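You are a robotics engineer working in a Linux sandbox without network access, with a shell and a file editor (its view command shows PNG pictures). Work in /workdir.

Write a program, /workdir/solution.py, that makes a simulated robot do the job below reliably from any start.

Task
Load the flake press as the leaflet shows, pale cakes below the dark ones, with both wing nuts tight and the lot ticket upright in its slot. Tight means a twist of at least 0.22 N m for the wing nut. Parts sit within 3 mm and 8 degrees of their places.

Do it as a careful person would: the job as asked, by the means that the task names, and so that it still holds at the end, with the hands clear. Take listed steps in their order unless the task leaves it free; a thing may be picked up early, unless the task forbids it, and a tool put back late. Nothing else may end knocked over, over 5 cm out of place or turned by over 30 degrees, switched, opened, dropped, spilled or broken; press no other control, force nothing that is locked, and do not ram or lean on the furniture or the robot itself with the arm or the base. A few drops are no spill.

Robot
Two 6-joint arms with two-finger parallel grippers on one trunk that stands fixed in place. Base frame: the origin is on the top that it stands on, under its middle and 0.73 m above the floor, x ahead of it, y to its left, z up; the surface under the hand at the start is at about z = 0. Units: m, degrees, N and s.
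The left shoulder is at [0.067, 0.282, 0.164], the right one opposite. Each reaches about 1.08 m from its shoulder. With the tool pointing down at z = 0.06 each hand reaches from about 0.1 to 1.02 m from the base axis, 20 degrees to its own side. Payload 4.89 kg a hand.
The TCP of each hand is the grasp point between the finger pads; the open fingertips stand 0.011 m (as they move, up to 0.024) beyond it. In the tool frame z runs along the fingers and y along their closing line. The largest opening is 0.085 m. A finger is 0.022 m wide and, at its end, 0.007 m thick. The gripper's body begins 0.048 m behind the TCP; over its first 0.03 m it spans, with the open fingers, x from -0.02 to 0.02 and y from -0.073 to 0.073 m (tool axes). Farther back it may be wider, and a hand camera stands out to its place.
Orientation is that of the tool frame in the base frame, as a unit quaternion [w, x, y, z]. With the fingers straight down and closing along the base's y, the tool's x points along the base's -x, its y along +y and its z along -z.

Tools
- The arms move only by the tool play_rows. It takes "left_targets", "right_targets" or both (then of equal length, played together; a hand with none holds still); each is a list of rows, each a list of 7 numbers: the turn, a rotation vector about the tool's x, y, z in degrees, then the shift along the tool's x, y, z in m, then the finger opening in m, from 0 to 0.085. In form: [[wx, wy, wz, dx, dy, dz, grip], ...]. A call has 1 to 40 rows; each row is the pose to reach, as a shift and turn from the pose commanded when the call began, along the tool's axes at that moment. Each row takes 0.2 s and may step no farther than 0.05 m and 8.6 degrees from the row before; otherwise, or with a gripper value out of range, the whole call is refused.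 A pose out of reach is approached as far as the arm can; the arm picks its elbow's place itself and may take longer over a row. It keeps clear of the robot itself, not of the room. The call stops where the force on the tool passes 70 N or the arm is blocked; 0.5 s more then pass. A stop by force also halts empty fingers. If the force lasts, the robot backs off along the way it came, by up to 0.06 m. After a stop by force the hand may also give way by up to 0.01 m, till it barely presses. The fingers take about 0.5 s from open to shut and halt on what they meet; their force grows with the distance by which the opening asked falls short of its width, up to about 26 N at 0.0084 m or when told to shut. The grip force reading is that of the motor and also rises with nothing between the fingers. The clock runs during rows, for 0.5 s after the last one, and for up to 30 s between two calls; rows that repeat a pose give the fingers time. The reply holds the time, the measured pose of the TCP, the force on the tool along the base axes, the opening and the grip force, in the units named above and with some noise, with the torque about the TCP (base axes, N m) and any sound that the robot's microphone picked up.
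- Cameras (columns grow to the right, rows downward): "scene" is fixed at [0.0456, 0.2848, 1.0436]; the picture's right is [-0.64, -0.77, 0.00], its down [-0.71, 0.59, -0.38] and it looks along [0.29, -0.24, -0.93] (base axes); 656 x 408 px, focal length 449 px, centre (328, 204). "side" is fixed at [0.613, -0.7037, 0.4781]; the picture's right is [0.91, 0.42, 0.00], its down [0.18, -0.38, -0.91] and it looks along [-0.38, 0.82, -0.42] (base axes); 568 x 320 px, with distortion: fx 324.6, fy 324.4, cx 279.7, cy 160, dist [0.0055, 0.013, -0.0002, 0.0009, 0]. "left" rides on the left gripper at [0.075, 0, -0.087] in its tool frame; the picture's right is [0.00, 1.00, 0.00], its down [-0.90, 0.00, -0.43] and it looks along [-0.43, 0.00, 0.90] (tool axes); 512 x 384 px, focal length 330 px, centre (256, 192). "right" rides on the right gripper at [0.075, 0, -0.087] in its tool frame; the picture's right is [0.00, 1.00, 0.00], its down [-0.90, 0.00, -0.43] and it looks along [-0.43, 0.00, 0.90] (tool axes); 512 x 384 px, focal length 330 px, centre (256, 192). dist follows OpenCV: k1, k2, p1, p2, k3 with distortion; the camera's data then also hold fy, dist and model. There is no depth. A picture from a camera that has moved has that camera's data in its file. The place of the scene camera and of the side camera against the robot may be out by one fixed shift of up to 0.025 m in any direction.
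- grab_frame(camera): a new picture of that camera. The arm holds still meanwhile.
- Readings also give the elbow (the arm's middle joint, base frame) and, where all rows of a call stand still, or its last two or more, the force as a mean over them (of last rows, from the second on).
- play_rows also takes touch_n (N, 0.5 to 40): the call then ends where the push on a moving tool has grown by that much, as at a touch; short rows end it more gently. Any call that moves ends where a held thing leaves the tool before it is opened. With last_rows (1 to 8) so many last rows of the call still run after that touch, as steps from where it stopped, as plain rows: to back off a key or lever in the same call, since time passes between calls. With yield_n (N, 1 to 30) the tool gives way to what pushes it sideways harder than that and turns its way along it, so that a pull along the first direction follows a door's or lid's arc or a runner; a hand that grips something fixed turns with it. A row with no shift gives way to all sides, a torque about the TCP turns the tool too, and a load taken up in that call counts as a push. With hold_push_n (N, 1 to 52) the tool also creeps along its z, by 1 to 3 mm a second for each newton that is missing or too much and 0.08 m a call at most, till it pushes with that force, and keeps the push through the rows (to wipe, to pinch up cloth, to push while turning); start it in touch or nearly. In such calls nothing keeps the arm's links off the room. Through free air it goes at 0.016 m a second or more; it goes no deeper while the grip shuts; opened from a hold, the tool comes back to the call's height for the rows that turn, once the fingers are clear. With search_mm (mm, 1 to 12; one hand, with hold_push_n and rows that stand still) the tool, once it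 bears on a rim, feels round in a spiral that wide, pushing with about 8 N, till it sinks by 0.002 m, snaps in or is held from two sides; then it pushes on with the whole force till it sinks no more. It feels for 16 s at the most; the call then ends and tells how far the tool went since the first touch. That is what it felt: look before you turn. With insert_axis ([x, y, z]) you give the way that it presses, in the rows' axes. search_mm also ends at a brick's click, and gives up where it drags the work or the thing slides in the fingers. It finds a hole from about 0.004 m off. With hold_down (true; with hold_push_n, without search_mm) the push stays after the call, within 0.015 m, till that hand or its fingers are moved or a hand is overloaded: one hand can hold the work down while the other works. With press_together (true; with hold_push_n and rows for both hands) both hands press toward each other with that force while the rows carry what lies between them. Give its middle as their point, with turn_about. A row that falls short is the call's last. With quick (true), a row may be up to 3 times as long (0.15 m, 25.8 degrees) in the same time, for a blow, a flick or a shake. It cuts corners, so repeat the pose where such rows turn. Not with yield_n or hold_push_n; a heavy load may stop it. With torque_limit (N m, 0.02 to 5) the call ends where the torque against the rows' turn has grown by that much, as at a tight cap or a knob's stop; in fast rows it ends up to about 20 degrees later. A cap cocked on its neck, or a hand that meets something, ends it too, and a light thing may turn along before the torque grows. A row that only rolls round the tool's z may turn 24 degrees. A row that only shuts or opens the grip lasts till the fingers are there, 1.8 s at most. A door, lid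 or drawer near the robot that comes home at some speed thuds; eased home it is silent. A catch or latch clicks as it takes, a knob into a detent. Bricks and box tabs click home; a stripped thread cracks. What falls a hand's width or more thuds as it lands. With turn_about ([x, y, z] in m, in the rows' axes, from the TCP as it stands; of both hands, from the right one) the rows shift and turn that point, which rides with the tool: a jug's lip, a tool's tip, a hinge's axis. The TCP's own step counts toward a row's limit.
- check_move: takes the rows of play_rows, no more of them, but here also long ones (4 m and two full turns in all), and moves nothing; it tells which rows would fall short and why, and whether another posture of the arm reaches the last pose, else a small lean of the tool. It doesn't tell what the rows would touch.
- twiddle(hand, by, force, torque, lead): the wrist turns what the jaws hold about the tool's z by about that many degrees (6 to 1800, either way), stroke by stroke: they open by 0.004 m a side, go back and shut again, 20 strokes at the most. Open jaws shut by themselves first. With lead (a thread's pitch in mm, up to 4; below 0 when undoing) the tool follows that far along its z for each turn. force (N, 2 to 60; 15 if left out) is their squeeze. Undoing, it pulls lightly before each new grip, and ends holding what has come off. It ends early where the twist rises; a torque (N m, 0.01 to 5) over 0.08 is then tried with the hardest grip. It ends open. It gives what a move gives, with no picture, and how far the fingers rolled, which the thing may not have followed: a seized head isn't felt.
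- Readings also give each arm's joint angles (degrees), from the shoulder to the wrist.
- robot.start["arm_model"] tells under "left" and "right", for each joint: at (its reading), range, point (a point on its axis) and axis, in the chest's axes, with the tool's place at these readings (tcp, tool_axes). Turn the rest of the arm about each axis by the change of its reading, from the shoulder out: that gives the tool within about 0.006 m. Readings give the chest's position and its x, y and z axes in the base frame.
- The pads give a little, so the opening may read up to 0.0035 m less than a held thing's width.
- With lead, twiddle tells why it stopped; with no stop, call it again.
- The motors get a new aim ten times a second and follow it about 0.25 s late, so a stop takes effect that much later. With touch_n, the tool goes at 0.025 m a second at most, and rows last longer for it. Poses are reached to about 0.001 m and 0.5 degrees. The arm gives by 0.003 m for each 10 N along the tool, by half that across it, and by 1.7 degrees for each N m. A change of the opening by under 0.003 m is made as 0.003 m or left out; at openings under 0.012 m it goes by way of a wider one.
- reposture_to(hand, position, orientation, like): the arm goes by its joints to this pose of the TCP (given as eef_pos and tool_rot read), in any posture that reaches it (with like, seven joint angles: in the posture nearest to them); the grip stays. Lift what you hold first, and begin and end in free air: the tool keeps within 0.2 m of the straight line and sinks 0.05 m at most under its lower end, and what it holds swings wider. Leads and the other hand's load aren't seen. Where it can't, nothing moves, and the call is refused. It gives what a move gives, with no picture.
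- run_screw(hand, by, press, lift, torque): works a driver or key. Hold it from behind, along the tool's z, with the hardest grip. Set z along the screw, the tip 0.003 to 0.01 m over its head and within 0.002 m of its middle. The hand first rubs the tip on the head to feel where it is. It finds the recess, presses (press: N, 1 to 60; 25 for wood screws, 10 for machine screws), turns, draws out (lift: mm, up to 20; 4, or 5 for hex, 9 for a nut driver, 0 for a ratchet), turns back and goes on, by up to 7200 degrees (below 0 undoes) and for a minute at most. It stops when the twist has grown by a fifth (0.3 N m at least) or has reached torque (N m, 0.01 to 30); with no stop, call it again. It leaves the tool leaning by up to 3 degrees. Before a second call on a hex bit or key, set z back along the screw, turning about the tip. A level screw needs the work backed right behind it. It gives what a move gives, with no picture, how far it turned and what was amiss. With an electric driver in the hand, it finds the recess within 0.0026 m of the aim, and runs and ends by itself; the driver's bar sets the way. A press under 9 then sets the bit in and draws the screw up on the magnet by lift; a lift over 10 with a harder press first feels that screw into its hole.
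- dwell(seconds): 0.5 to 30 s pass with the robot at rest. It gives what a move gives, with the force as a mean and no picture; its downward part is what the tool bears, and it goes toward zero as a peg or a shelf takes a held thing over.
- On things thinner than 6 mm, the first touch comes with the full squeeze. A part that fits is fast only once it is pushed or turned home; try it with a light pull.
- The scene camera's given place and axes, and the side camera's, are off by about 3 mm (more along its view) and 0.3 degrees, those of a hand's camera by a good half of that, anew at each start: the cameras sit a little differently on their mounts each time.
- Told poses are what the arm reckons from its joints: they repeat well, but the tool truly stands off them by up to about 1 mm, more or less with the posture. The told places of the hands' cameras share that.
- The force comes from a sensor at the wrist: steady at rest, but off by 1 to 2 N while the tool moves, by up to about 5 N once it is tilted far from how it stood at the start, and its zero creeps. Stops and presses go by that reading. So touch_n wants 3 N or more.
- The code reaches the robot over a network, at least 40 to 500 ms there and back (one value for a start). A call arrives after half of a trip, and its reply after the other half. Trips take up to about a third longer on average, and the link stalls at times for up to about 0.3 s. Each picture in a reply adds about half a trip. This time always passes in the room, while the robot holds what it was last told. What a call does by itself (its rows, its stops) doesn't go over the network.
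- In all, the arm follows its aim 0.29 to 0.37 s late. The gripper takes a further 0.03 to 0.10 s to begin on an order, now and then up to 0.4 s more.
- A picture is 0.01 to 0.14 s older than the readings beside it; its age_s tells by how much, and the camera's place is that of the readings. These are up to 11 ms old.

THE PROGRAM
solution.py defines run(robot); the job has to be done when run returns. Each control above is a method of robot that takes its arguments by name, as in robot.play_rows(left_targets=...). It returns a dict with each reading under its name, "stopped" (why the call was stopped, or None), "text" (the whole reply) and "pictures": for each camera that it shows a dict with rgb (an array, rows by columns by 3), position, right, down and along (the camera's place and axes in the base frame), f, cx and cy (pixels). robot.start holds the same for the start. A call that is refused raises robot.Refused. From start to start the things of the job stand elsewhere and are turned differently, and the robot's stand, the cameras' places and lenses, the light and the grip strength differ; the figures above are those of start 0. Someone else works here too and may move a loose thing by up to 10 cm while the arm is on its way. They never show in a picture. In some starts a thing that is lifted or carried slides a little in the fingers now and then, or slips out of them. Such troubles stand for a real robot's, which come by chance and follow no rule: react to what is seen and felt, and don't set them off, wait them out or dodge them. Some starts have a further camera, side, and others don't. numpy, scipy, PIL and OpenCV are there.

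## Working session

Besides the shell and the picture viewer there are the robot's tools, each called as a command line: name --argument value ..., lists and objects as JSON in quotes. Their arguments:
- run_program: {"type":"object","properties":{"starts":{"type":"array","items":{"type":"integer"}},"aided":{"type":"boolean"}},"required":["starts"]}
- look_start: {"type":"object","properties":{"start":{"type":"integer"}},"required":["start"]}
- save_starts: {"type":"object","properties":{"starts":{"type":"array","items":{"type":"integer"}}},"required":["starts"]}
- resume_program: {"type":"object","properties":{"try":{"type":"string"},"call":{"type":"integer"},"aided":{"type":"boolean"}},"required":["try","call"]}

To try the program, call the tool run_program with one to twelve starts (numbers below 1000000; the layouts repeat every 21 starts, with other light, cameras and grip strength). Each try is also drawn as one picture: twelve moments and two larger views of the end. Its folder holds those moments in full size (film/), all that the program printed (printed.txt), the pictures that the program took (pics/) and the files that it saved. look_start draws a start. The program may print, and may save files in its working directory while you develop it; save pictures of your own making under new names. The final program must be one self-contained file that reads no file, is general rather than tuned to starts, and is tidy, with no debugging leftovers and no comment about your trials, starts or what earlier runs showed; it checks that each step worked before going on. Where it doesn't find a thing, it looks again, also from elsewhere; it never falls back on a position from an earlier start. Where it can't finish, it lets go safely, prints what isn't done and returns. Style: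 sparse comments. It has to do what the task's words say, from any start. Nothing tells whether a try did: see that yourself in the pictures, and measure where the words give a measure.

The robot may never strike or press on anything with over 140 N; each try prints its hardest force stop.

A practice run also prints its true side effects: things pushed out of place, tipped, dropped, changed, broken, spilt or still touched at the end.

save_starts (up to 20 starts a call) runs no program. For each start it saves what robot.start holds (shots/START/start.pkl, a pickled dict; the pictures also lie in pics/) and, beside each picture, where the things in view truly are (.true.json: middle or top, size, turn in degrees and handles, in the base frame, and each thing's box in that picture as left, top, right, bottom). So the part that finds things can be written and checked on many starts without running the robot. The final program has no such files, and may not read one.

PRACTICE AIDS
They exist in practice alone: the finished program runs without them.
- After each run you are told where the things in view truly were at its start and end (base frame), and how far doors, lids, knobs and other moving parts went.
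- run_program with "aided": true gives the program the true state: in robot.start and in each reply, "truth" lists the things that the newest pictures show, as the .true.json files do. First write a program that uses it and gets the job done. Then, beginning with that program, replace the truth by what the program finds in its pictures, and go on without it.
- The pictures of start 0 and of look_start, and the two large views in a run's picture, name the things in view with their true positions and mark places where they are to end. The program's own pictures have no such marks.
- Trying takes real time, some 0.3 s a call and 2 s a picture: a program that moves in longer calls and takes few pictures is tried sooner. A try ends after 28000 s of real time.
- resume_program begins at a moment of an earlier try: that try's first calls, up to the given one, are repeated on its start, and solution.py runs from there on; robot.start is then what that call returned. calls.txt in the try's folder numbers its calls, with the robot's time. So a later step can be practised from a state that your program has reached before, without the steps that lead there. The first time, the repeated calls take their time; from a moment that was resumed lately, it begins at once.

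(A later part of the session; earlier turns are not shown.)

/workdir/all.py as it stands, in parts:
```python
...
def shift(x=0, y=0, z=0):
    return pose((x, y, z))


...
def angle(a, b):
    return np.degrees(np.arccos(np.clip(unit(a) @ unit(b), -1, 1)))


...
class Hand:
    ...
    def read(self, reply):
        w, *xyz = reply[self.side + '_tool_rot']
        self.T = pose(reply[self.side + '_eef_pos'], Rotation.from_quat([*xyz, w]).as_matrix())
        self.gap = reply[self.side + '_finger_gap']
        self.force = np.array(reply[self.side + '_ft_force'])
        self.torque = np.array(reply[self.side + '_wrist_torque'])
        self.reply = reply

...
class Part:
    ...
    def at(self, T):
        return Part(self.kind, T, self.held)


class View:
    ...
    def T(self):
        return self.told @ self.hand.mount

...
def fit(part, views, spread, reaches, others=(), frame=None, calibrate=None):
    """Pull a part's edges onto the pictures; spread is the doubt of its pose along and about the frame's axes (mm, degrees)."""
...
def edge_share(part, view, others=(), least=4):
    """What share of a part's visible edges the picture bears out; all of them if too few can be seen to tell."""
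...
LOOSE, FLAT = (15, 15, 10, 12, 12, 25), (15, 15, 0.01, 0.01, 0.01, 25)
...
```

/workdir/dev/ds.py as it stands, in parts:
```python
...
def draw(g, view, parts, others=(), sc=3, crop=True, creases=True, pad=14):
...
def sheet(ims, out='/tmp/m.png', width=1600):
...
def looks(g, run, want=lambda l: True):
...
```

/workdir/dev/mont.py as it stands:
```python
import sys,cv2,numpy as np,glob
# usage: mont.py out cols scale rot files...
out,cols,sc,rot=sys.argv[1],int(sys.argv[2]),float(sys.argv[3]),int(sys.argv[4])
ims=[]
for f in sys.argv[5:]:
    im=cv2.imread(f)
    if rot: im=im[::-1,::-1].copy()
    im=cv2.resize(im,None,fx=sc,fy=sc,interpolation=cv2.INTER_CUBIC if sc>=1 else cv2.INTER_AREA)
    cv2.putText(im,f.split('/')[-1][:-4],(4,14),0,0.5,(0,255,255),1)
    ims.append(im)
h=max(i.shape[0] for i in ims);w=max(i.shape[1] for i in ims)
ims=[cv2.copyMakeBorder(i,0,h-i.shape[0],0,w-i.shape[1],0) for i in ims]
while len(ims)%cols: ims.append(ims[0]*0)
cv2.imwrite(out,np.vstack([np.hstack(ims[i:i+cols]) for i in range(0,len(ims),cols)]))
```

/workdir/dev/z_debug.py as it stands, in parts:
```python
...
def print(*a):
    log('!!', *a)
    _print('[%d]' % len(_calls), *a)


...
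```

```bash
cd /workdir/dev && cat z_debug.py z_faults.py mk.py ds.py sub.py; cat /tmp/lg /tmp/calls.py /tmp/t20.py /tmp/t22.py
```

```text
import pickle, traceback


def _fmt(a):
    if isinstance(a, np.ndarray) and a.shape == (4, 4):
        return '<%s yaw %.1f tilt %.1f>' % (_fmt(a[:3, 3] * 1000), heading(a[:3, 0]), angle(a[:3, 2], Z))
    if isinstance(a, np.ndarray):
        return str(a.round(1).tolist())
    if isinstance(a, (list, tuple)):
        return '(' + ' '.join(map(_fmt, a)) + ')'
    return '%.4g' % a if isinstance(a, float) else str(a)


_calls = []


def log(*a):
    _print('[%d]' % len(_calls), *map(_fmt, a), flush=True, file=_log)


_print, _log = print, open('log.txt', 'w')


def print(*a):
    log('!!', *a)
    _print('[%d]' % len(_calls), *a)


class _Recorder:
    def __init__(self, robot):
        self._robot, self.Refused, self.start = robot, robot.Refused, robot.start

    def __getattr__(self, name):
        def call(**kw):
            try:
                r = getattr(self._robot, name)(**kw)
            except self.Refused as e:
                _calls.append((name, kw, str(e)))
                raise
            slim = dict(r)
            slim['pictures'] = {k: dict(p, rgb=cv2.imencode('.png', p['rgb'])[1]) for k, p in r.get('pictures', {}).items()}
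            _calls.append((name, kw, slim))
            if r.get('stopped') and 'as much as was asked' not in r['stopped'] or 'out of reach' in r['text'] and name != 'check_move':
                log('  STOP', r.get('stopped') or r['text'][:200])
            for line in r['text'].split('\n'):
                if 'sound' in line or 'heard' in line:
                    log('  SOUND', line)
            return r
        return call


_run = run


def run(robot):
    try:
        _run(_Recorder(robot))
    except Exception:
        print(traceback.format_exc())
    pickle.dump([(n, kw, r if isinstance(r, str) else dict(r, pictures=None)) for n, kw, r in _calls], open('calls.pkl', 'wb'))
    pickle.dump(_looks, open('looks.pkl', 'wb'))


_looks, _jobs = [], []
_look, _init = Hand.look, Job.__init__


def _new_init(self, robot):
    _init(self, robot)
    _jobs.append(self)


def _new_look(self):
    import sys
    view, job = _look(self), _jobs[0]
    f = sys._getframe(1)
    while f.f_code.co_name.startswith('<'):
        f = f.f_back
    part = f.f_locals.get('part')
    _looks.append(dict(call=len(_calls), tag=f.f_code.co_name, side=self.side, T=self.T, gap=self.gap, mount=self.mount.copy(), cast=self.cast,
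                       load=self.load and (self.load.kind, self.load.T.copy()), press=job.press and job.press.T, seated=dict(job.seated),
                       part=(part.kind, part.T) if isinstance(part, Part) else None,
                       stands=job.stands, boards=job.boards, leaflet=job.leaflet, bare=job.bare,
                       loose=[(p.kind, p.T) for p in job.loose], pic=_calls[-1][2]['pictures'][self.side]))
    truth = _calls[-1][2].get('truth')
    if truth and self.load:
        p = (self.T @ self.load.T)[:3, 3]
        t = min((t for t in truth if 'centre' in t), key=lambda t: norm(t['centre'] - p))
        log('  TRUE hold', t['name'], self.T[:3, :3].T @ (t['centre'] - p) * 1000, 'tilt', t.get('tilt'))
    return view


Hand.look, Job.__init__ = _new_look, _new_init


_follow, _rng = Hand.follow, []


def _faulty_follow(self, stops):
    import sys
    if not _rng:
        _rng.append(np.random.default_rng(int(1e4 * np.abs(self.robot.start['right_eef_pos']).sum()) + SEED))
    rng = _rng[0]
    if self.load and FAULTS.get(self.load.kind) and sys._getframe(3).f_code.co_name == 'deliver':
        FAULTS[self.load.kind] -= 1
        path = [T for A, B in zip(stops, stops[1:]) for T in self.leg(A, B, ease=True)]
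        cut = max(1, int(len(path) * rng.uniform(*WHERE)))
        self.play(path[:cut])
        log('!! INJECTED DROP', self.load.kind, self.T[:3, 3] * 1000)
        self.grip = min(OPEN, self.gap + 0.02)
        self.play(path[cut:cut + 2] or [self.aim] * 2)
        self.set_grip(0)
        _jobs[0].injected = True
        return False
    return _follow(self, stops)


Hand.follow = _faulty_follow
MOST_SETBACKS, MOST_MOVES = 12 + 3 * max(FAULTS.values()), 60 + 15 * max(FAULTS.values())
"""mk.py 'FAULTS dict' 'where tuple' seed [run call]: debug build with injected drops and a preset state"""
import sys, os, pickle, numpy as np
os.system('/workdir/dev/build.sh')
s = '\nFAULTS, WHERE, SEED = %s, %s, %s\n' % tuple(sys.argv[1:4]) + open('/workdir/dev/z_faults.py').read()
if len(sys.argv) > 4:
    l = [l for l in pickle.load(open(f'/workdir/runs/{sys.argv[4]}/looks.pkl', 'rb')) if l['call'] >= int(sys.argv[5])][0]
    s += f'''

_init2 = Job.__init__


def _preset(self, robot):
    _init2(self, robot)
    self.press = Part('press', np.array({l['press'].tolist()}))
    self.seated = {{k: np.array(T) for k, T in { {k: T.tolist() for k, T in l['seated'].items()} }.items()}}
    self.stands = [np.array(p) for p in {[p.round(4).tolist() for p in l['stands']]}]
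    self.tight = {len(l['seated']) == 13}


Job.__init__ = _preset
'''
open('/workdir/solution.py', 'a').write(s)
import pickle, glob, os, types
import numpy as np
NAMES = {'pale leaf cake': 'pale cake', 'dark leaf cake': 'dark cake'}
def load(*files):
    g = {}
    exec(compile(''.join(open('/workdir/dev/' + f).read() for f in files), 'all.py', 'exec'), g)
    open('/workdir/all.py','w').write(''.join(open('/workdir/dev/' + f).read() for f in files))
    return g
def sets():
    for f in sorted(glob.glob('/workdir/runs/009_*/data.pkl') + glob.glob('/workdir/runs/010_*/data.pkl')):
        yield int(f.split('start')[1].split('/')[0]), *pickle.load(open(f, 'rb'))
class H:
    def __init__(s, side): s.side, s.mount, s.cast, s.load = side, np.eye(4), None, None
def mkview(g, hands, d):
    h = hands[d['side']]; h.T, h.gap = d['T'], d['gap']
    v = g['View'](d['pic'], h); v.raw = d['pic']['rgb']; return v
def draw(g, view, parts, others=(), sc=3, crop=True, creases=True, pad=14):
    import cv2
    im = cv2.resize(view.raw[..., ::-1], None, fx=sc, fy=sc, interpolation=cv2.INTER_CUBIC); allp = []
    for p in parts:
        w, px, n, rim, L = g['contour'](p, view, [o for o in others if o is not p], creases); allp.append(px)
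        for q, r in zip((px + 0.5) * sc - 0.5, rim): cv2.circle(im, tuple((q * 4).round().astype(int).tolist()), 4, (0, 0, 255) if r else (0, 255, 255), -1, cv2.LINE_AA, 2)
    allp = np.vstack(allp) if allp else []
    if crop and len(allp):
        a = ((allp.min(0) - pad) * sc).clip(0).astype(int); b = ((allp.max(0) + pad) * sc).astype(int); im = im[a[1]:b[1], a[0]:b[0]]
    return im
def sheet(ims, out='/tmp/m.png', width=1600):
    import cv2
    rows = [[]]; x = 0
    for im in ims:
        if x + im.shape[1] > width and rows[-1]: rows.append([]); x = 0
        rows[-1].append(im); x += im.shape[1]
    R = []
    for r in rows:
        h = max(i.shape[0] for i in r); r = np.hstack([np.pad(i, ((0, h - i.shape[0]), (0, 0), (0, 0))) for i in r]); R.append(np.pad(r, ((0, 0), (0, max(0, width - r.shape[1])), (0, 0)))[:, :width])
    cv2.imwrite(out, np.vstack(R))
ALL = ('a_geom.py', 'b_hand.py', 'c_see.py', 'c_find.py', 'd_plan.py', 'e_job.py')
def looks(g, run, want=lambda l: True):
    import cv2
    d = glob.glob('/workdir/runs/' + run)[0]
    for l in pickle.load(open(d + '/looks.pkl', 'rb')):
        if not want(l): continue
        h = H(l['side']); h.T, h.gap, h.mount, h.cast = l['T'], l['gap'], l['mount'], l['cast']
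        h.load = l['load'] and g['Part'](*l['load'], True)
        rgb = cv2.imdecode(l['pic']['rgb'], 1)
        v = g['View'](dict(l['pic'], rgb=rgb), h); v.raw = rgb
        if l['press'] is not None:
            l['P'] = g['Part']('press', l['press']); l['A'] = [g['Part'](k, l['press'] @ T) for (k, _), T in l['seated'].items()]
        l['L'] = [g['Part'](*p) for p in l['loose']]
        yield l, v
def sub(f, pairs):
    f = '/workdir/dev/' + f
    s = open(f).read()
    for a, b in pairs:
        assert s.count(a) == 1, (f, a, s.count(a))
        s = s.replace(a, b)
    open(f, 'w').write(s)
def between(f, a, b, new):
    f = '/workdir/dev/' + f
    s = open(f).read()
    i = s.index(a); j = s.index(b, i) if b else len(s)
    open(f, 'w').write(s[:i] + new + s[j:])
#!/bin/bash
# lg run from to
awk -v a=$2 -v b=$3 '{n=substr($1,2)+0; if (n>=a && n<=b) print}' /workdir/runs/$1/log.txt | cut -c1-${4:-190}
import sys; sys.path.insert(0,'/workdir/dev')
from ds import *
g=load('a_geom.py'); globals().update(g)
calls=pickle.load(open(glob.glob('/workdir/runs/'+sys.argv[1])[0]+'/calls.pkl','rb'))
for i in range(int(sys.argv[2]),int(sys.argv[3])):
    n,kw,r=calls[i]
    if isinstance(r,str): print(i,n,'REFUSED',r); continue
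    if n!='play_rows': print(i,n,r['text'][:100] if n=='check_move' else ''); continue
    s='left' if 'left_targets' in kw else 'right'
    w,*xyz=r[s+'_tool_rot']; R=Rotation.from_quat([*xyz,w]).as_matrix(); p=np.array(r[s+'_eef_pos'])
    print(i,s[0],len(kw[s+'_targets']),{k:v for k,v in kw.items() if 'targets' not in k},(p*1000).round(1),'yaw %.0f lean %.0f gap %.1f'%(heading(R[:,0]),angle(R[:,2],-Z),r[s+'_finger_gap']*1000),r[s+'_ft_force'],r[s+'_wrist_torque'],(r['stopped'] or '')[:90])
import sys; sys.path.insert(0,'/workdir/dev')
import ds, pickle, numpy as np, time
g=ds.load(*ds.ALL); g['log']=lambda *a:None
globals().update({k:v for k,v in g.items() if not k.startswith('__')})
def mkjob(run, call):
    start=pickle.load(open('/workdir/shots/0/start.pkl','rb'))
    class R: Refused=ValueError
    R.start=start
    job=Job(R)
    l=[l for l in pickle.load(open(f'/workdir/runs/{run}/looks.pkl','rb')) if l['call']>=call][0]
    job.press=Part('press',l['press']); job.seated=dict(l['seated']); job.stands=l['stands']; job.boards=l['boards']; job.leaflet=l['leaflet']; job.bare=l['bare']
    job.loose=[Part(*p) for p in l['loose']]
    return job,l
if __name__=='__main__':
    job,l=mkjob('024_start105',434)
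    hand=job.hands[1]
    nut=[p for p in job.loose if p.kind=='wing nut' and not p.upright][0]
    print(nut.T.round(3))
    for yaw in range(0,360,30):
        part=nut.at(pose(nut.T[:3,3])@turn(Z,yaw)@pose(R=nut.T[:3,:3]))
        job.loose=[p for p in job.loose if p.upright]+[part]
        obs=job.obstacles(part)
        t=time.time(); opts=grasps(hand,part,obs)
        ground=Ground(job.bare,obs); spots=ground.spots(hand,part)
        out=[]
        for o in opts:
            load=part.at(inv(o.T)@part.T)
            p=staging(hand,load,o.width,o.T[2,:3],spots,ground,150)
            z=load.T[:3,2]
            out.append((round(o.cost),round(angle(o.T[:3,2],-Z)),round(wrap(180-np.degrees(np.arctan2(z[0],z[2])))),p and round(p.cost)))
        print(yaw,len(opts),len(spots),[o for o in out if abs(o[2])<115][:12],round(time.time()-t,1))
exec(open('/tmp/t20.py').read().split("if __name__")[0])
run,a,b=sys.argv[1],int(sys.argv[2]),int(sys.argv[3]); kinds=sys.argv[4].split(',')
L=list(ds.looks(g,run,lambda l:a<=l['call']<=b and l['tag']=='survey'))
job,l=mkjob(run,b)
views=[v for _,v in L]
for v in views: v.blind|=cloth(v)|v.cover([job.leaflet],4)
rec=g['recognise']
def loud(kinds,view,pixels,*a):
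    p=rec(kinds,view,pixels,*a); print(views.index(view),np.round(pixels[0]),view.point(pixels[0],0.02).round(3),p and (p.kind,p.T[:3,3].round(3),round(angle(p.T[:3,2],Z)),round(p.score,2))); return p
g['recognise']=loud
t=time.time()
found=g['find_parts'](views,kinds,[job.press,*job.assembly],job.obstacles().floor)
print([(p.kind,p.T[:3,3].round(3)) for p in found],time.time()-t)
```

run_program --starts '[211,216,224]'

```text
start 211: the program ran to its end; ended at 1229 s after 766 calls; force stops 0; side effects: none; picture: runs/029_start211/film.png
truly, at the start (base frame, m): press bed middle [0.315, -0.027, 0.065], turned -14.0 degrees; pale leaf cake middle [0.196, 0.306, 0.018], turned -69.0 degrees; dark leaf cake middle [0.202, 0.139, 0.019], turned -130.0 degrees; parting plate middle [0.312, -0.185, 0.023], turned -90.0 degrees; follower block middle [0.44, 0.241, 0.023], turned -56.0 degrees; die spring middle [0.299, 0.13, 0.024], turned -152.0 degrees; pale leaf cake middle [0.352, 0.31, 0.019], turned -102.0 degrees; dark leaf cake middle [0.315, 0.215, 0.019], turned -85.0 degrees; parting plate middle [0.312, -0.27, 0.023], turned -90.0 degrees; follower block middle [0.424, 0.151, 0.025], turned -61.0 degrees; die spring middle [0.224, 0.213, 0.024], turned 79.0 degrees; yoke bar middle [0.4, -0.25, 0.017], turned -90.0 degrees; lot ticket middle [0.315, -0.335, 0.036], turned 180.0 degrees; wing nut middle [0.266, -0.343, 0.022], turned -17.0 degrees; wing nut middle [0.225, -0.192, 0.022], turned -91.0 degrees; flake press leaflet middle [0.604, 0.054, 0.133], turned -90.0 degrees
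truly, at the end (base frame, m): press bed middle [0.314, -0.028, 0.065], turned -14.0 degrees; pale leaf cake middle [0.35, -0.036, 0.026], turned 166.0 degrees; dark leaf cake middle [0.28, -0.019, 0.047], turned -104.0 degrees; parting plate middle [0.279, -0.019, 0.036], turned -104.0 degrees; follower block middle [0.349, -0.037, 0.069], turned -104.0 degrees; die spring middle [0.401, -0.049, 0.108], turned -164.0 degrees; pale leaf cake middle [0.28, -0.02, 0.026], turned -104.0 degrees; dark leaf cake middle [0.35, -0.037, 0.047], turned -104.0 degrees; parting plate middle [0.35, -0.037, 0.036], turned 166.0 degrees; follower block middle [0.28, -0.019, 0.069], turned -14.0 degrees; die spring middle [0.228, -0.006, 0.108], turned 63.0 degrees; yoke bar middle [0.314, -0.028, 0.089], turned 166.0 degrees; lot ticket middle [0.305, -0.064, 0.043], turned 166.0 degrees; wing nut middle [0.4, -0.049, 0.131], turned 179.0 degrees; wing nut middle [0.228, -0.006, 0.131], turned -100.0 degrees; filter flannel middle [0.425, -0.503, 0.02], its own corners [[0.413, -0.508, 0.001], [0.348, -0.59, 0.01], [0.378, -0.591, 0.041], [0.547, -0.441, 0.001]], 26% lying open
[48] Setback: the pale cake has been moved.
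[766] The press is loaded.

start 216: the program ran to its end; ended at 1578 s after 1128 calls; force stops 0; side effects: none; picture: runs/029_start216/film.png
truly, at the start (base frame, m): press bed middle [0.338, -0.063, 0.065], turned -90.0 degrees; pale leaf cake middle [0.218, 0.241, 0.019], turned 0.0 degrees; dark leaf cake middle [0.315, 0.25, 0.019], turned -95.0 degrees; parting plate middle [0.312, -0.235, 0.023], turned -90.0 degrees; follower block middle [0.441, 0.24, 0.022], turned 103.0 degrees; die spring middle [0.282, 0.069, 0.024], turned 80.0 degrees; pale leaf cake middle [0.234, 0.146, 0.019], turned 110.0 degrees; dark leaf cake middle [0.328, 0.176, 0.019], turned -57.0 degrees; parting plate middle [0.312, -0.32, 0.023], turned -90.0 degrees; follower block middle [0.422, 0.117, 0.025], turned -144.0 degrees; die spring middle [0.334, 0.093, 0.024], turned 26.0 degrees; yoke bar middle [0.4, -0.3, 0.017], turned -90.0 degrees; lot ticket middle [0.315, -0.385, 0.036], turned 180.0 degrees; wing nut middle [0.203, -0.385, 0.022], turned 66.0 degrees; wing nut middle [0.171, -0.313, 0.007], turned -87.0 degrees; filter flannel middle [0.425, -0.553, 0.02], its own corners [[0.413, -0.558, 0.001], [0.348, -0.64, 0.01], [0.378, -0.641, 0.041], [0.547, -0.491, 0.001]], 26% lying open
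truly, at the end (base frame, m): press bed middle [0.338, -0.063, 0.065], turned -90.0 degrees; pale leaf cake middle [0.338, -0.027, 0.026], turned -89.0 degrees; dark leaf cake middle [0.338, -0.099, 0.047], turned -90.0 degrees; parting plate middle [0.339, -0.099, 0.036], turned 0.0 degrees; follower block middle [0.339, -0.099, 0.069], turned 0.0 degrees; die spring middle [0.34, -0.152, 0.108], turned 76.0 degrees; pale leaf cake middle [0.339, -0.098, 0.026], turned -90.0 degrees; dark leaf cake middle [0.338, -0.026, 0.047], turned -90.0 degrees; parting plate middle [0.339, -0.027, 0.036], turned 91.0 degrees; follower block middle [0.339, -0.026, 0.069], turned -180.0 degrees; die spring middle [0.339, 0.027, 0.108], turned 22.0 degrees; yoke bar middle [0.339, -0.064, 0.089], turned 90.0 degrees; lot ticket middle [0.315, -0.385, 0.036], turned 180.0 degrees; wing nut middle [0.338, 0.026, 0.132], turned 12.0 degrees; wing nut middle [0.141, -0.341, 0.007], turned 5.0 degrees; filter flannel middle [0.425, -0.553, 0.02], its own corners [[0.413, -0.558, 0.001], [0.348, -0.64, 0.01], [0.378, -0.641, 0.041], [0.547, -0.491, 0.001]], 26% lying open
[476] Setback: no hand can take the wing nut.
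[528] Setback: the wing nut has slipped out of the fingers.
[587] Setback: no hand can take the wing nut.
[646] Setback: no hand can take the wing nut.
[707] Setback: no hand can take the wing nut.
[768] Setback: no hand can take the wing nut.
[833] Setback: the wing nut has slipped out of the fingers.
[891] Setback: no hand can take the wing nut.
[949] Setback: no hand can take the wing nut.
[1007] Setback: no hand can take the wing nut.
[1065] Setback: no hand can take the wing nut.
[1123] Setback: no hand can take the wing nut.
[1128] Not done: 1 x wing nut not in place, 1 x lot ticket not in place, wing nuts not tight

start 224: the program ran to its end; ended at 1544 s after 813 calls; force stops 0; side effects: none; picture: runs/029_start224/film.png
truly, at the start (base frame, m): press bed middle [0.315, -0.015, 0.065], turned -90.0 degrees; pale leaf cake middle [0.238, 0.324, 0.019], turned -29.0 degrees; dark leaf cake middle [0.315, 0.3, 0.019], turned -95.0 degrees; parting plate middle [0.312, -0.185, 0.023], turned -90.0 degrees; follower block middle [0.397, 0.3, 0.025], turned -90.0 degrees; die spring middle [0.224, 0.088, 0.009], turned -180.0 degrees; pale leaf cake middle [0.233, 0.215, 0.019], turned -85.0 degrees; dark leaf cake middle [0.315, 0.215, 0.019], turned -85.0 degrees; parting plate middle [0.312, -0.27, 0.023], turned -90.0 degrees; follower block middle [0.439, 0.213, 0.023], turned -33.0 degrees; die spring middle [0.365, 0.137, 0.024], turned 90.0 degrees; yoke bar middle [0.42, -0.18, 0.017], turned -87.0 degrees; lot ticket middle [0.315, -0.335, 0.036], turned 180.0 degrees; wing nut middle [0.235, -0.219, 0.022], turned 135.0 degrees; wing nut middle [0.217, -0.318, 0.022], turned -172.0 degrees; flake press leaflet middle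 [0.612, -0.025, 0.133], turned -91.0 degrees
truly, at the end (base frame, m): press bed middle [0.314, -0.014, 0.065], turned -90.0 degrees; pale leaf cake middle [0.315, 0.021, 0.026], turned -90.0 degrees; dark leaf cake middle [0.313, -0.051, 0.047], turned 179.0 degrees; parting plate middle [0.314, -0.05, 0.036], turned 0.0 degrees; follower block middle [0.314, -0.051, 0.069], turned 179.0 degrees; die spring middle [0.313, -0.104, 0.108], turned -3.0 degrees; pale leaf cake middle [0.314, -0.05, 0.026], turned 0.0 degrees; dark leaf cake middle [0.314, 0.021, 0.047], turned 180.0 degrees; parting plate middle [0.315, 0.021, 0.036], turned -90.0 degrees; follower block middle [0.315, 0.022, 0.069], turned -90.0 degrees; die spring middle [0.315, 0.075, 0.108], turned 65.0 degrees; yoke bar middle [0.314, -0.015, 0.089], turned -90.0 degrees; lot ticket middle [0.277, -0.015, 0.043], turned -90.0 degrees; wing nut middle [0.314, 0.075, 0.131], turned -90.0 degrees; wing nut middle [0.313, -0.103, 0.131], turned 164.0 degrees; filter flannel middle [0.425, -0.503, 0.02], its own corners [[0.413, -0.508, 0.001], [0.348, -0.59, 0.01], [0.378, -0.591, 0.041], [0.547, -0.441, 0.001]], 26% lying open
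[504] Setback: the wing nut has been moved.
[813] The press is loaded.
```

```bash
cd /workdir; /tmp/lg 029_start216 430 660 220 | grep -v survey
```

```text
[464]   run down 1980 <[338.8, 26.0, 150.0] yaw -165.2 tilt 179.7> [0.1, 0.1, 0.0]
[467] == wing nut None
[476]   inspect 3 <[172.0, -312.0, 5.3] yaw -87.4 tilt 123.0> 0.7349
[476] == wing nut None
[476] !! Setback: no hand can take the wing nut.
[502] press left 3 <[338.8, -62.3, 0.0] yaw -89.6 tilt 0.0> 0.7829 [-1.5, -0.7, 2.5, -0.2, -0.1, -0.0]
[502] == wing nut None
[513] press right 3 <[339.1, -62.6, 0.0] yaw -89.9 tilt 0.0> 0.6929 [-0.1, 0.6, -2.8, -0.2, 0.1, 0.0]
[522]   inspect 3 <[172.5, -311.9, 7.4] yaw -87.6 tilt 123.0> 0.7439
[522]   grasp 261.8 <[175.3, -311.8, 25.2] yaw -177.8 tilt 139.0> 0.04002
[525]   pre-grasp [0.4, 0.0, -0.0] 0.5446 0.7978
[527]   gripped 0.0377 32.7 [1.4, -0.3, 1.5]
[528]   STOP stopped in row 3 (right hand): the held thing left the tool; the commanded pose is now the measured one
[528] == wing nut wing nut
[528] !! Setback: the wing nut has slipped out of the fingers.
[566] press left 3 <[338.7, -62.1, 0.0] yaw -89.6 tilt 0.0> 0.7883 [-1.5, -0.7, 2.5, -0.2, -0.1, -0.0]
[566] == wing nut None
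[577] press right 3 <[339.1, -62.5, 0.0] yaw -89.9 tilt 0.0> 0.7194 [-0.1, 0.6, -2.8, -0.2, 0.1, 0.0]
[587]   inspect 3 <[150.8, -321.4, 5.5] yaw -30.9 tilt 123.0> 0.6669
[587] == wing nut None
[587] !! Setback: no hand can take the wing nut.
[625] press left 3 <[338.8, -62.2, 0.0] yaw -89.6 tilt 0.0> 0.7889 [-1.5, -0.7, 2.5, -0.2, -0.1, -0.0]
[625] == wing nut None
[636] press right 3 <[339.0, -62.5, 0.0] yaw -89.9 tilt 0.0> 0.7114 [-0.1, 0.6, -2.8, -0.2, 0.1, 0.0]
[646]   inspect 3 <[150.9, -321.4, 5.6] yaw -31.0 tilt 123.3> 0.6708
[646] == wing nut None
[646] !! Setback: no hand can take the wing nut.
```

```bash
cd /workdir; python3 /tmp/calls.py 029_start216 522 530; /tmp/lg 029_start216 800 840 200 | grep -v survey;  python3 /tmp/calls.py 029_start216 828 834
cat > /tmp/t30.py <<'E'
exec(open('/tmp/t20.py').read().split("if __name__")[0])
L=list(ds.looks(g,'029_start216',lambda l:(467<=l['call']<=476 or 513<=l['call']<=526) and l['tag'] in('inspect','fetch')))
ims=[]
for l,v in L:
    p=Part(*l['part']); print(l['call'],l['tag'],l['side'],p.T[:3,3].round(4),v.T[:3,3].round(3))
    ims.append(ds.draw(g,v,[p],sc=4,pad=25))
ds.sheet(ims)
for vs in ([v for _,v in L[:3]],[v for _,v in L[3:6]]):
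    p=Part(*L[-1][0]['part'])
    f=fit(p,vs,LOOSE,(7,5,4,3,2,2)); print(f.T[:3,3].round(4),angle(f.T[:3,2],Z),f.foot,f.score,[edge_share(f,v) for v in vs])
    r=fit(f.at(shift(z=-f.foot)@f.T),vs,FLAT,(5,3,2,2)); print(' rested',r.T[:3,3].round(4),r.score,[edge_share(r,v) for v in vs])
E
python3 /tmp/t30.py
```

```text
522 check_move every row is in reach
523 r 14 {} [ 204.8 -310.7   59.4] yaw -178 lean 41 gap 55.9 [3.5, 1.1, -0.2] [-0.06, 0.43, 0.06] 
524 grab_frame 
525 r 13 {'touch_n': 5} [ 175.6 -312.1   25.3] yaw -178 lean 41 gap 55.9 [3.3, 0.7, -0.2] [-0.02, 0.39, 0.04] 
526 r 2 {} [ 176.7 -312.1   26.7] yaw -178 lean 41 gap 37.7 [5.4, 1.3, 4.9] [-0.09, 0.48, 0.06] 
527 r 3 {} [ 175.4 -311.9   55. ] yaw -178 lean 41 gap 0.0 [2.8, 0.5, -0.9] [-0.01, 0.43, 0.0] stopped in row 3 (right hand): the held thing left the tool; the commanded pose is now the
528 r 2 {} [ 175.3 -311.9   55. ] yaw -178 lean 41 gap 8.1 [3.1, 0.7, -0.7] [-0.03, 0.42, 0.03] 
529 r 3 {} [ 201.5 -310.4   85.4] yaw -178 lean 41 gap 8.1 [3.0, 0.9, -0.5] [-0.04, 0.4, 0.03] 
[806] press left 3 <[338.9, -62.1, 0.0] yaw -89.6 tilt 0.0> 0.7931 [-1.5, -0.7, 2.5, -0.2, -0.1, -0.0]
[806] == wing nut None
[817] press right 3 <[339.0, -62.5, 0.0] yaw -89.9 tilt 0.0> 0.7132 [-0.1, 0.6, -2.8, -0.2, 0.1, 0.0]
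[827]   inspect 3 <[151.0, -321.0, 7.5] yaw -30.6 tilt 123.5> 0.6836
[827]   grasp 251.6 <[151.1, -320.9, 25.8] yaw -120.8 tilt 146.0> 0.04003
[830]   pre-grasp [0.1, -0.2, -0.0] 0.04984 0.7801
[832]   gripped 0.0393 32.8 [1.0, -0.3, 1.2]
[833]   STOP stopped in row 3 (right hand): the held thing left the tool; the commanded pose is now the measured one
[833] == wing nut wing nut
[833] !! Setback: the wing nut has slipped out of the fingers.
828 r 7 {} [ 163.8 -299.2   62.9] yaw -121 lean 34 gap 55.9 [2.9, 0.1, 2.3] [0.18, 0.29, -0.19] 
829 grab_frame 
830 r 13 {'touch_n': 5} [ 151.7 -321.3   25.9] yaw -121 lean 34 gap 55.9 [2.6, 0.0, 1.9] [0.17, 0.25, -0.18] 
831 r 2 {} [ 152.1 -321.2   27. ] yaw -121 lean 34 gap 39.3 [2.5, 0.4, 4.8] [0.17, 0.25, -0.15] 
832 r 3 {} [ 151.2 -321.4   56.3] yaw -121 lean 34 gap 0.0 [2.1, -0.3, 2.0] [0.2, 0.19, -0.18] stopped in row 3 (right hand): the held thing left the tool; the commanded pose is now the
833 r 2 {} [ 151.1 -321.5   56. ] yaw -121 lean 34 gap 8.1 [2.5, 0.1, 1.8] [0.14, 0.25, -0.2] 
470 inspect right [ 0.1739 -0.3112  0.0075] [ 0.185 -0.31   0.21 ]
473 inspect right [ 0.1739 -0.3112  0.0075] [ 0.253 -0.39   0.178]
476 inspect right [ 0.1739 -0.3112  0.0075] [ 0.175 -0.199  0.178]
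516 inspect right [ 0.1739 -0.311   0.0076] [ 0.185 -0.31   0.21 ]
519 inspect right [ 0.1739 -0.311   0.0076] [ 0.253 -0.389  0.178]
522 inspect right [ 0.1739 -0.311   0.0076] [ 0.174 -0.2    0.178]
525 fetch right [ 0.1725 -0.3119  0.0074] [ 0.207 -0.31   0.176]
[ 0.172  -0.312   0.0054] 123.011249052296 -0.0019762231064148527 0.8342371346492107 [np.float64(0.7601992573160945), np.float64(0.8222322270811427), np.float64(0.7127767864982479)]
 rested [ 0.1724 -0.3122  0.0073] 0.7131915833014794 [np.float64(0.7877139197486378), np.float64(0.7402375075528094), np.float64(0.3026683563627858)]
[ 0.1722 -0.3119  0.0057] 123.02320911339835 -0.001636319214937002 0.8254891985555801 [np.float64(0.7438863127555496), np.float64(0.8088074760170749), np.float64(0.7291896871598735)]
 rested [ 0.1725 -0.3119  0.0074] 0.7471089798594038 [np.float64(0.7618838291938259), np.float64(0.7199583039132924), np.float64(0.4713381828785686)]
```

View /tmp/m.png

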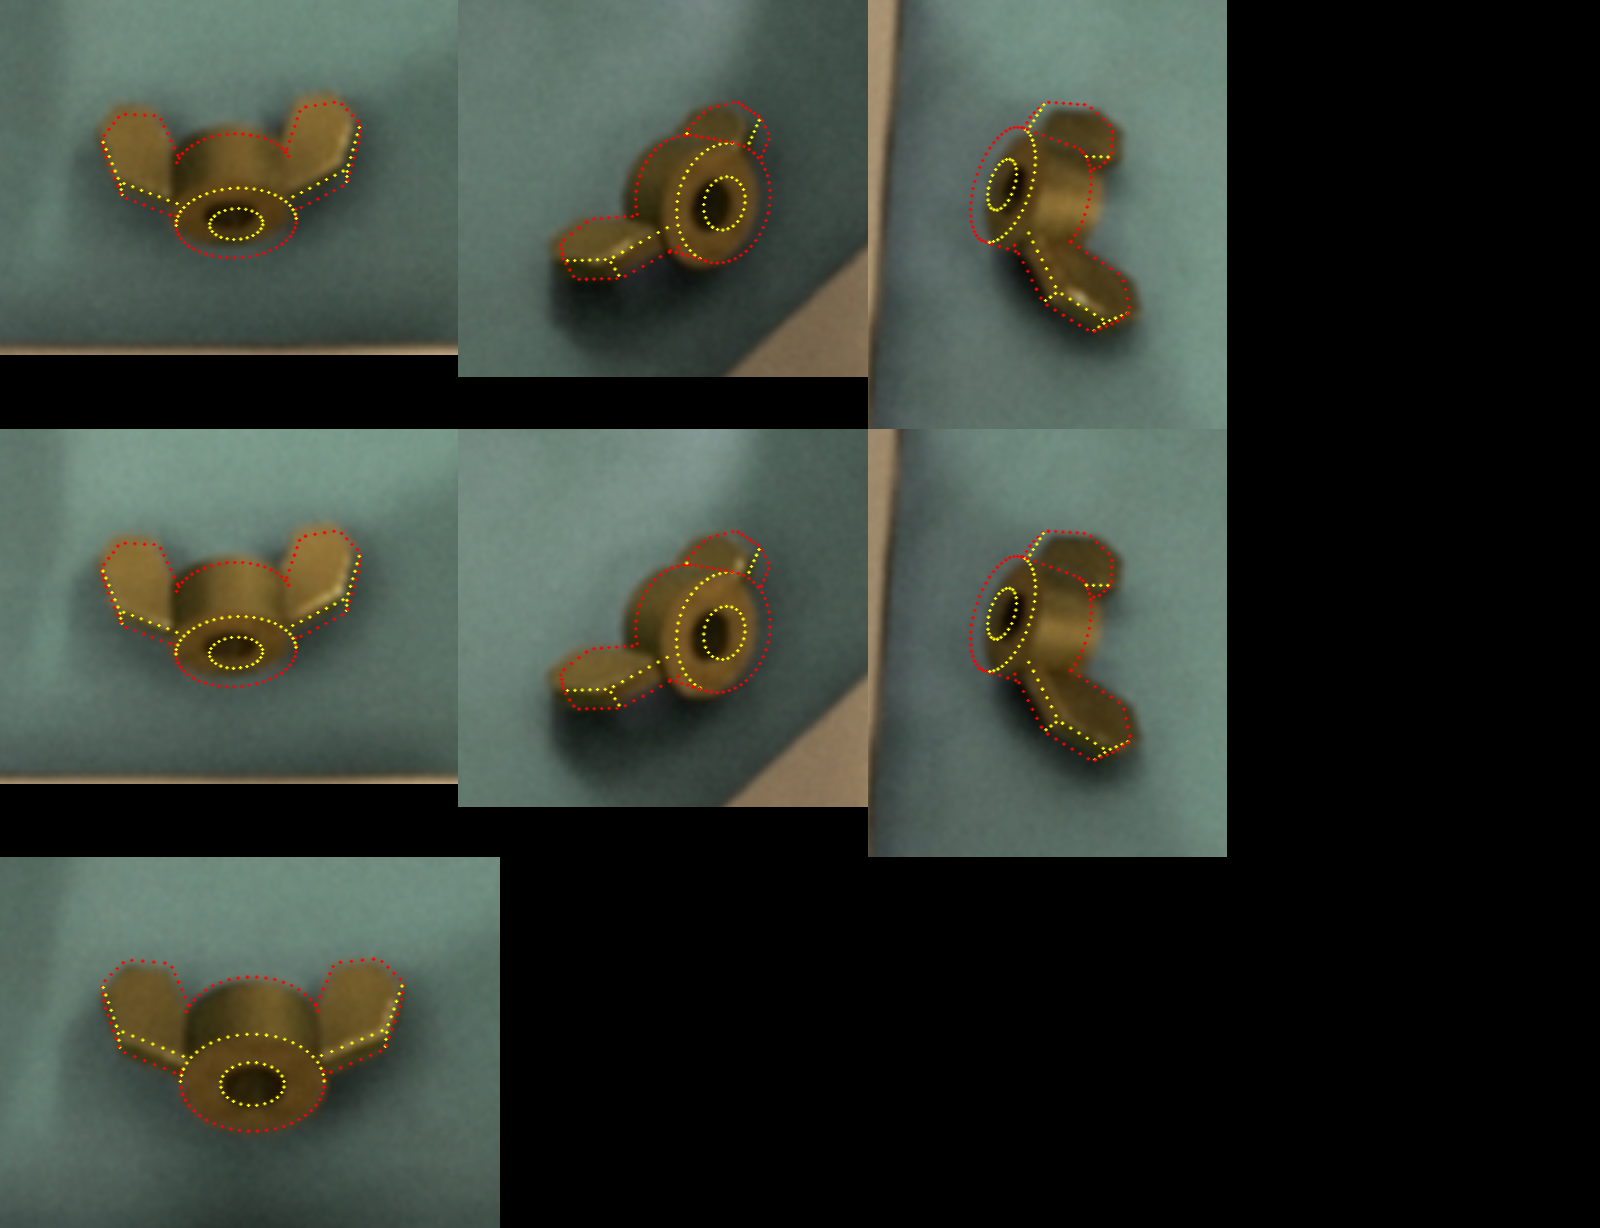

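```bash
cd /workdir/runs; for d in 0[12]*; do [ -f $d/log.txt ] && grep -A4 -E 'grasp .* 0\.0(400|39)' $d/log.txt | grep -E 'grasp [0-9]|gripped|STOP' | grep -v pre-grasp | cut -c1-110 | tr '\n' ' ' | sed -E "s/\[([0-9]+)\] +grasp/\n$d \1 grasp/g; s/\[[0-9]+\] +//g"; done | cut -c1-190; echo
```

```text
020_start111 487 grasp 48.26 <[185.3, -311.3, 26.4] yaw -177.1 tilt 146.0> 0.04001 gripped 0.0179 34.1 [1.9, 0.4, 2.5] 
020_start111 604 grasp 57.35 <[171.5, -310.7, 25.8] yaw -176.8 tilt 139.0> 0.04001 gripped 0.0179 33.8 [0.4, 0.2, 0.1] 
020_start111 667 grasp 66.44 <[164.3, -310.0, 24.8] yaw -176.1 tilt 132.0> 0.04001 gripped 0.0179 34.4 [-0.1, 0.5, 0.4] 
020_start111 730 grasp 66.44 <[158.0, -309.3, 24.8] yaw -174.9 tilt 132.0> 0.04002 gripped 0.0179 33.8 [0.3, -0.4, 1.2] 
021_start111 532 grasp 0.1339 <[185.8, -122.9, 23.5] yaw -150.8 tilt 180.0> 0.04003 gripped 0.04 34 [-0.1, 0.2, 0.5] 
024_start105 410 grasp 0.3554 <[171.2, -184.9, 23.5] yaw 178.2 tilt 180.0> 0.04005 gripped 0.04 34.3 [0.3, -0.2, -0.5] 
024_start105 432 grasp 0.1071 <[303.4, -327.0, 23.5] yaw -179.3 tilt 180.0> 0.04008 gripped 0.04 34.8 [0.1, -0.1, 0.1] 
024_start105 454 grasp 0.09829 <[303.1, -326.8, 23.5] yaw 179.9 tilt 180.0> 0.04007 gripped 0.04 34.6 [0.4, 0.2, 0.2] 
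024_start105 476 grasp 0.09974 <[303.5, -327.4, 23.5] yaw 179.9 tilt 180.0> 0.04008 gripped 0.04 35.3 [0.5, 0.2, -0.0] 
024_start105 498 grasp 0.09872 <[303.4, -326.6, 23.5] yaw -180.0 tilt 180.0> 0.04006 gripped 0.04 35.1 [-0.4, -0.0, -0.0] 
024_start105 520 grasp 0.09759 <[302.9, -326.2, 23.5] yaw 180.0 tilt 180.0> 0.04004 gripped 0.04 34.7 [0.1, 0.0, 0.5] 
024_start105 542 grasp 0.09394 <[302.8, -327.1, 23.5] yaw 179.4 tilt 180.0> 0.04006 gripped 0.04 35 [-0.0, 0.3, 0.5] 
024_start105 564 grasp 0.09966 <[303.3, -327.2, 23.5] yaw 179.9 tilt 180.0> 0.04006 gripped 0.04 34.8 [0.1, -0.2, 0.6] 
024_start105 586 grasp 0.1048 <[303.2, -327.0, 23.5] yaw -179.5 tilt 180.0> 0.04007 gripped 0.04 35.3 [-0.1, -0.1, 0.7] 
024_start105 608 grasp 0.0987 <[303.1, -326.8, 23.5] yaw 179.9 tilt 180.0> 0.04006 gripped 0.04 34.7 [-0.2, -0.4, 0.4] 
024_start105 630 grasp 0.09506 <[303.2, -327.2, 23.5] yaw 179.5 tilt 180.0> 0.04002 gripped 0.04 34.5 [0.2, 0.4, 0.3] 
024_start105 652 grasp 0.1036 <[303.4, -327.0, 23.5] yaw -179.6 tilt 180.0> 0.04004 gripped 0.04 34.6 [-0.4, -0.1, 0.3] 
024_start105 674 grasp 0.09366 <[302.7, -326.5, 23.5] yaw 179.5 tilt 180.0> 0.04001 gripped 0.04 34.3 [-0.1, -0.0, 0.6] 
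024_start105 696 grasp 0.1042 <[303.2, -327.0, 23.5] yaw -179.5 tilt 180.0> 0.04006 gripped 0.04 35.1 [-0.2, -0.0, 0.4] 
024_start105 718 grasp 0.09747 <[303.2, -326.6, 23.5] yaw 179.9 tilt 180.0> 0.04005 gripped 0.04 35.1 [0.1, -0.5, -0.0] 
024_start105 740 grasp 0.1043 <[303.4, -327.0, 23.5] yaw -179.5 tilt 180.0> 0.04007 gripped 0.04 35.1 [-0.1, 0.4, 0.1] 
024_start105 762 grasp 0.09735 <[303.3, -327.3, 23.5] yaw 179.7 tilt 180.0> 0.04004 gripped 0.04 35.1 [0.0, -0.1, 0.2] 
024_start105 784 grasp 0.09963 <[303.3, -326.6, 23.5] yaw -179.9 tilt 180.0> 0.04004 gripped 0.04 35.1 [-0.4, -0.1, 0.1] 
024_start105 806 grasp 0.102 <[303.2, -327.3, 23.5] yaw -179.8 tilt 180.0> 0.04004 gripped 0.04 34.4 [0.2, -0.1, 0.6] 
024_start105 828 grasp 0.1037 <[303.1, -327.2, 23.5] yaw -179.6 tilt 180.0> 0.04006 gripped 0.04 34.5 [0.3, 0.4, -0.0] 
024_start105 850 grasp 0.09889 <[303.3, -326.7, 23.5] yaw 180.0 tilt 180.0> 0.04003 gripped 0.04 35 [-0.1, 0.0, -0.1] 
024_start105 872 grasp 0.1045 <[303.4, -326.8, 23.5] yaw -179.4 tilt 180.0> 0.04004 gripped 0.04 34.8 [-0.3, -0.2, 0.1] 
024_start105 894 grasp 0.09999 <[303.0, -326.6, 23.5] yaw -179.9 tilt 180.0> 0.04006 gripped 0.04 34.6 [0.1, -0.4, 0.1] 
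024_start105 916 grasp 0.09668 <[303.7, -326.9, 23.5] yaw 179.7 tilt 180.0> 0.04002 gripped 0.04 34.6 [0.1, 0.1, -0.1] 
024_start105 938 grasp 0.1105 <[303.5, -326.9, 23.5] yaw -178.9 tilt 180.0> 0.04006 gripped 0.04 35.3 [0.2, 0.1, 0.2] 
024_start105 960 grasp 0.09542 <[303.1, -326.8, 23.5] yaw 179.6 tilt 180.0> 0.04003 gripped 0.04 35.1 [-0.5, 0.1, 0.4] 
024_start105 982 grasp 0.1014 <[303.5, -326.9, 23.5] yaw -179.8 tilt 180.0> 0.04004 gripped 0.04 34.6 [0.3, 0.3, 0.5] 
024_start105 1004 grasp 0.1052 <[303.2, -326.8, 23.5] yaw -179.4 tilt 180.0> 0.04005 gripped 0.04 34.6 [-0.2, 0.3, 0.2] 
024_start105 1026 grasp 0.09909 <[303.4, -326.8, 23.5] yaw -180.0 tilt 180.0> 0.04003 gripped 0.04 34.6 [-0.1, -0.1, -0.1] 
024_start105 1048 grasp 0.102 <[302.9, -326.6, 23.5] yaw -179.7 tilt 180.0> 0.04006 gripped 0.04 34.7 [-0.2, 0.2, 0.3] 
024_start113 571 grasp 45.05 <[295.4, -307.7, 25.8] yaw 120.0 tilt 146.0> 0.04007 gripped 0.04 30.6 [-0.3, 0.1, -0.1] gripped 0.05 33.2 [0.0, -0.4, 0.1] 
025_start126 412 grasp 200.4 <[172.3, -185.3, 23.5] yaw 178.0 tilt 180.0> 0.04004 gripped 0.04 34.1 [-0.1, -0.1, -0.4] gripped 0.018 39.6 [0.4, 0.1, 0.1] 
029_start216 522 grasp 261.8 <[175.3, -311.8, 25.2] yaw -177.8 tilt 139.0> 0.04002 gripped 0.0377 32.7 [1.4, -0.3, 1.5] STOP stopped in row 3 (right hand): the held thing left the tool; the 
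029_start216 827 grasp 251.6 <[151.1, -320.9, 25.8] yaw -120.8 tilt 146.0> 0.04003 gripped 0.0393 32.8 [1.0, -0.3, 1.2] STOP stopped in row 3 (right hand): the held thing left the tool; the 
```

```bash
cd /workdir; cat dev/x_t.py; ls runs/028_start128 runs/028_start128/film | head -40; cat runs/028_start128/log.txt | cut -c1-260 | tail -32
```

```text
class View: pass
def run(robot):
    import re
    L, R = Hand(robot, 'left'), Hand(robot, 'right')
    for h in (L, R): h.move(h.home)
    said = set()
    for h in (R, L):
        h.grip = 0.05
        h.move(pointing((0.35, 0.1 * h.sign, 0.27), 0))
        for p in [(0.25, -0.06), (0.2, -0.06), (0.18, -0.04), (0.16, 0), (0.18, 0.04), (0.2, 0.12), (0.16, 0.12)]:
            T = pointing((*p, 0.22), 0)
            T = T @ turn(Z, h.posture(T)[1])
            h.move(T)
            low = shift(z=0.146 - 0.22) @ h.aim
            out = []
            for s in (1, -1):
                t = robot.check_move(**h.rows([low] + [low @ turn(Z, s * a) for a in range(5, 181, 5)]))['text']
                m = re.search(r'[Rr]ows? (\d+)', t) if 'every row' not in t else None
                out.append(-s * (int(m.group(1)) - 1) * 5 if m else None)
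                if m and len(said) < 3: said.add(t); print(t[:500])
            print(h.side, p, round(h.posture(h.T)[1]), h.reply[h.side + '_joint angles'], out)
        h.move(pointing((0.35, 0.1 * h.sign, 0.27), 0))
        h.move(h.home)
runs/028_start128:
calls.pkl
calls.txt
film
film.png
log.txt
looks.pkl
pics
printed.txt
solution.py

runs/028_start128/film:
00_0s.png
01_10s.png
02_23s.png
03_53s.png
04_68s.png
05_79s.png
06_92s.png
07_106s.png
08_118s.png
09_134s.png
10_149s.png
11_162s.png
[25] press right 3 <[335.9, -21.0, 0.0] yaw 31.7 tilt 0.0> 0.8239 [-0.6, -0.3, -0.3, -0.1, -0.0, -0.0]
[25]   seated? pale cake -1 [-1.0, -0.3, -5.1] 3.359 0
[25]   seated? pale cake 1 [-0.7, -1.6, -0.3] 0.6853 0
[25] survey ((pale cake <[220.5, 219.8, 19.0] yaw -28.1 tilt 0.0> 0.8482) (pale cake <[231.6, 322.7, 19.0] yaw 24.2 tilt 0.0> 0.8323) (parting plate <[312.1, -184.1, 22.5] yaw 0.1 tilt 0.0> 0.963) (parting plate <[312.4, -269.2, 22.5] yaw 90.1 tilt 0.0> 0.9462
[36]   inspect 3 <[428.2, 224.8, 27.1] yaw 76.8 tilt 1.3> 0.5656
[40] pressed [-1.3, 0.1, 8.2] <[428.3, 225.4, 62.4] yaw 179.9 tilt 179.8>
[41] dragged [0.0, 3.6, 8.4] <[429.5, 190.6, 62.3] yaw 179.9 tilt 179.8>
[42] RESULT follower block 6 follower block [0.8, -36.8, -2.1] 0 166
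[51]   inspect 3 <[315.3, 301.4, 19.0] yaw -4.9 tilt 0.0> 0.6331
[55] pressed [-1.7, 0.5, 6.4] <[315.4, 301.6, 50.6] yaw 180.0 tilt 179.8>
[56] dragged [-1.5, -1.6, 6.1] <[339.5, 325.7, 50.4] yaw 180.0 tilt 179.7>
[57] RESULT dark cake 4 dark leaf cake [22.7, 20.6, -0.0] 0 -95
[68]   inspect 3 <[400.7, -249.8, 17.0] yaw 90.2 tilt 0.0> 0.8636
[72] pressed [-2.3, -0.5, 9.2] <[401.0, -249.5, 46.7] yaw 180.0 tilt 179.8>
[73] dragged [-2.9, 0.9, 6.8] <[435.9, -249.4, 46.8] yaw 180.0 tilt 179.7>
[74] RESULT yoke bar 6 yoke bar [40.3, 0.8, -5.0] 28 -90
[83]   inspect 3 <[441.6, -248.4, 12.2] yaw 90.2 tilt 29.4> 0.9186
[87] pressed [-0.1, -0.1, 11.4] <[443.0, -248.2, 46.5] yaw 180.0 tilt 179.9>
[88] dragged [-4.0, -0.1, 9.2] <[476.4, -248.2, 35.5] yaw 180.0 tilt 179.7>
[89] RESULT yoke bar 10 yoke bar [20.4, 0.4, -6.2] 0 -90
[98]   inspect 3 <[463.1, -247.8, 6.0] yaw 89.8 tilt 0.0> 0.9153
[102] pressed [-1.6, -0.5, 6.1] <[463.1, -247.6, 35.5] yaw 180.0 tilt 180.0>
[103] dragged [0.2, -3.0, 5.9] <[463.3, -213.6, 35.6] yaw 180.0 tilt 179.8>
[104] RESULT yoke bar 6 yoke bar [-6.1, 115.8, 0.0] 0 -90
[106] !! Not done: 2 x pale cake not in place, 2 x parting plate not in place, 2 x dark cake not in place, 2 x follower block not in place, 1 x yoke bar not in place, 2 x die spring not in place, 2 x wing nut not in place, 1 x lot ticket not in place, wing nut
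```

```bash
cd /workdir; tail -32 runs/028_start128/solution.py; python3 dev/mont.py 2>/dev/null; python3 - <<'E'
import cv2,numpy as np
ims=[cv2.imread(f'/workdir/runs/028_start128/film/{n}') for n in ('09_134s.png','10_149s.png','11_162s.png')]
print(ims[0].shape)
cv2.imwrite('/tmp/m.png',np.hstack([cv2.resize(i,None,fx=520/i.shape[1],fy=520/i.shape[1],interpolation=cv2.INTER_AREA) for i in ims]))
E
sed -n '97,106p' runs/028_start128/calls.txt | cut -c1-150
```

```text
Hand.look, Job.__init__ = _new_look, _new_init


def _work(self):
    for hand in self.hands:
        hand.move(hand.home)
    self.survey(False)
    for kind, push, way in (('follower block', 6, (0, -1)), ('dark cake', 4, (0.7, 0.7)), ('yoke bar', 6, (1, 0)), ('yoke bar', 10, (1, 0)), ('yoke bar', 6, (0, 1))):
        part = sorted([p for p in self.loose if p.kind == kind], key=lambda p: -p.T[1, 3] * (kind == 'dark cake') + p.T[1, 3] * (kind != 'dark cake'))[0]
        hand = self.hands[int(part.T[1, 3] < 0)]
        self.take_over(hand)
        self.inspect(hand, part)
        p0 = part.T.copy()
        top = part.skin[:, 2].max()
        T = pointing((*part.T[:2, 3], top + fingertip(0)), 0)
        hand.grip = 0
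        self.travel(hand, shift(z=0.03) @ T)
        hand.move(shift(z=-0.003) @ T, 0.004, touch_n=3)
        hand.play([hand.aim] * 2, hold_push_n=push)
        log('pressed', hand.force, hand.T)
        step = 0.035 * np.array([*way, 0])
        hand.play([pose(t * step) @ hand.aim for t in np.linspace(0, 1, 9)[1:]], hold_push_n=push)
        log('dragged', hand.force, hand.T)
        hand.move(shift(z=0.04) @ hand.aim)
        t = min((t for t in hand.reply['truth'] if 'centre' in t), key=lambda t: norm(t['centre'] - p0[:3, 3] - step * 0.7))
        log('RESULT', kind, push, t['name'], (t['centre'] - p0[:3, 3]) * 1000, t['tilt'], t['yaw'])
        part.T = pose(t['centre'], p0[:3, :3])


Job.work = _work
(400, 640, 3)
97 148.7 s play_rows
98 148.8 s grab_frame
99 149.0 s check_move
100 150.8 s play_rows
101 153.5 s play_rows
102 154.7 s play_rows
103 157.1 s play_rows
104 158.5 s play_rows
105 158.7 s check_move
106 161.7 s play_rows
```

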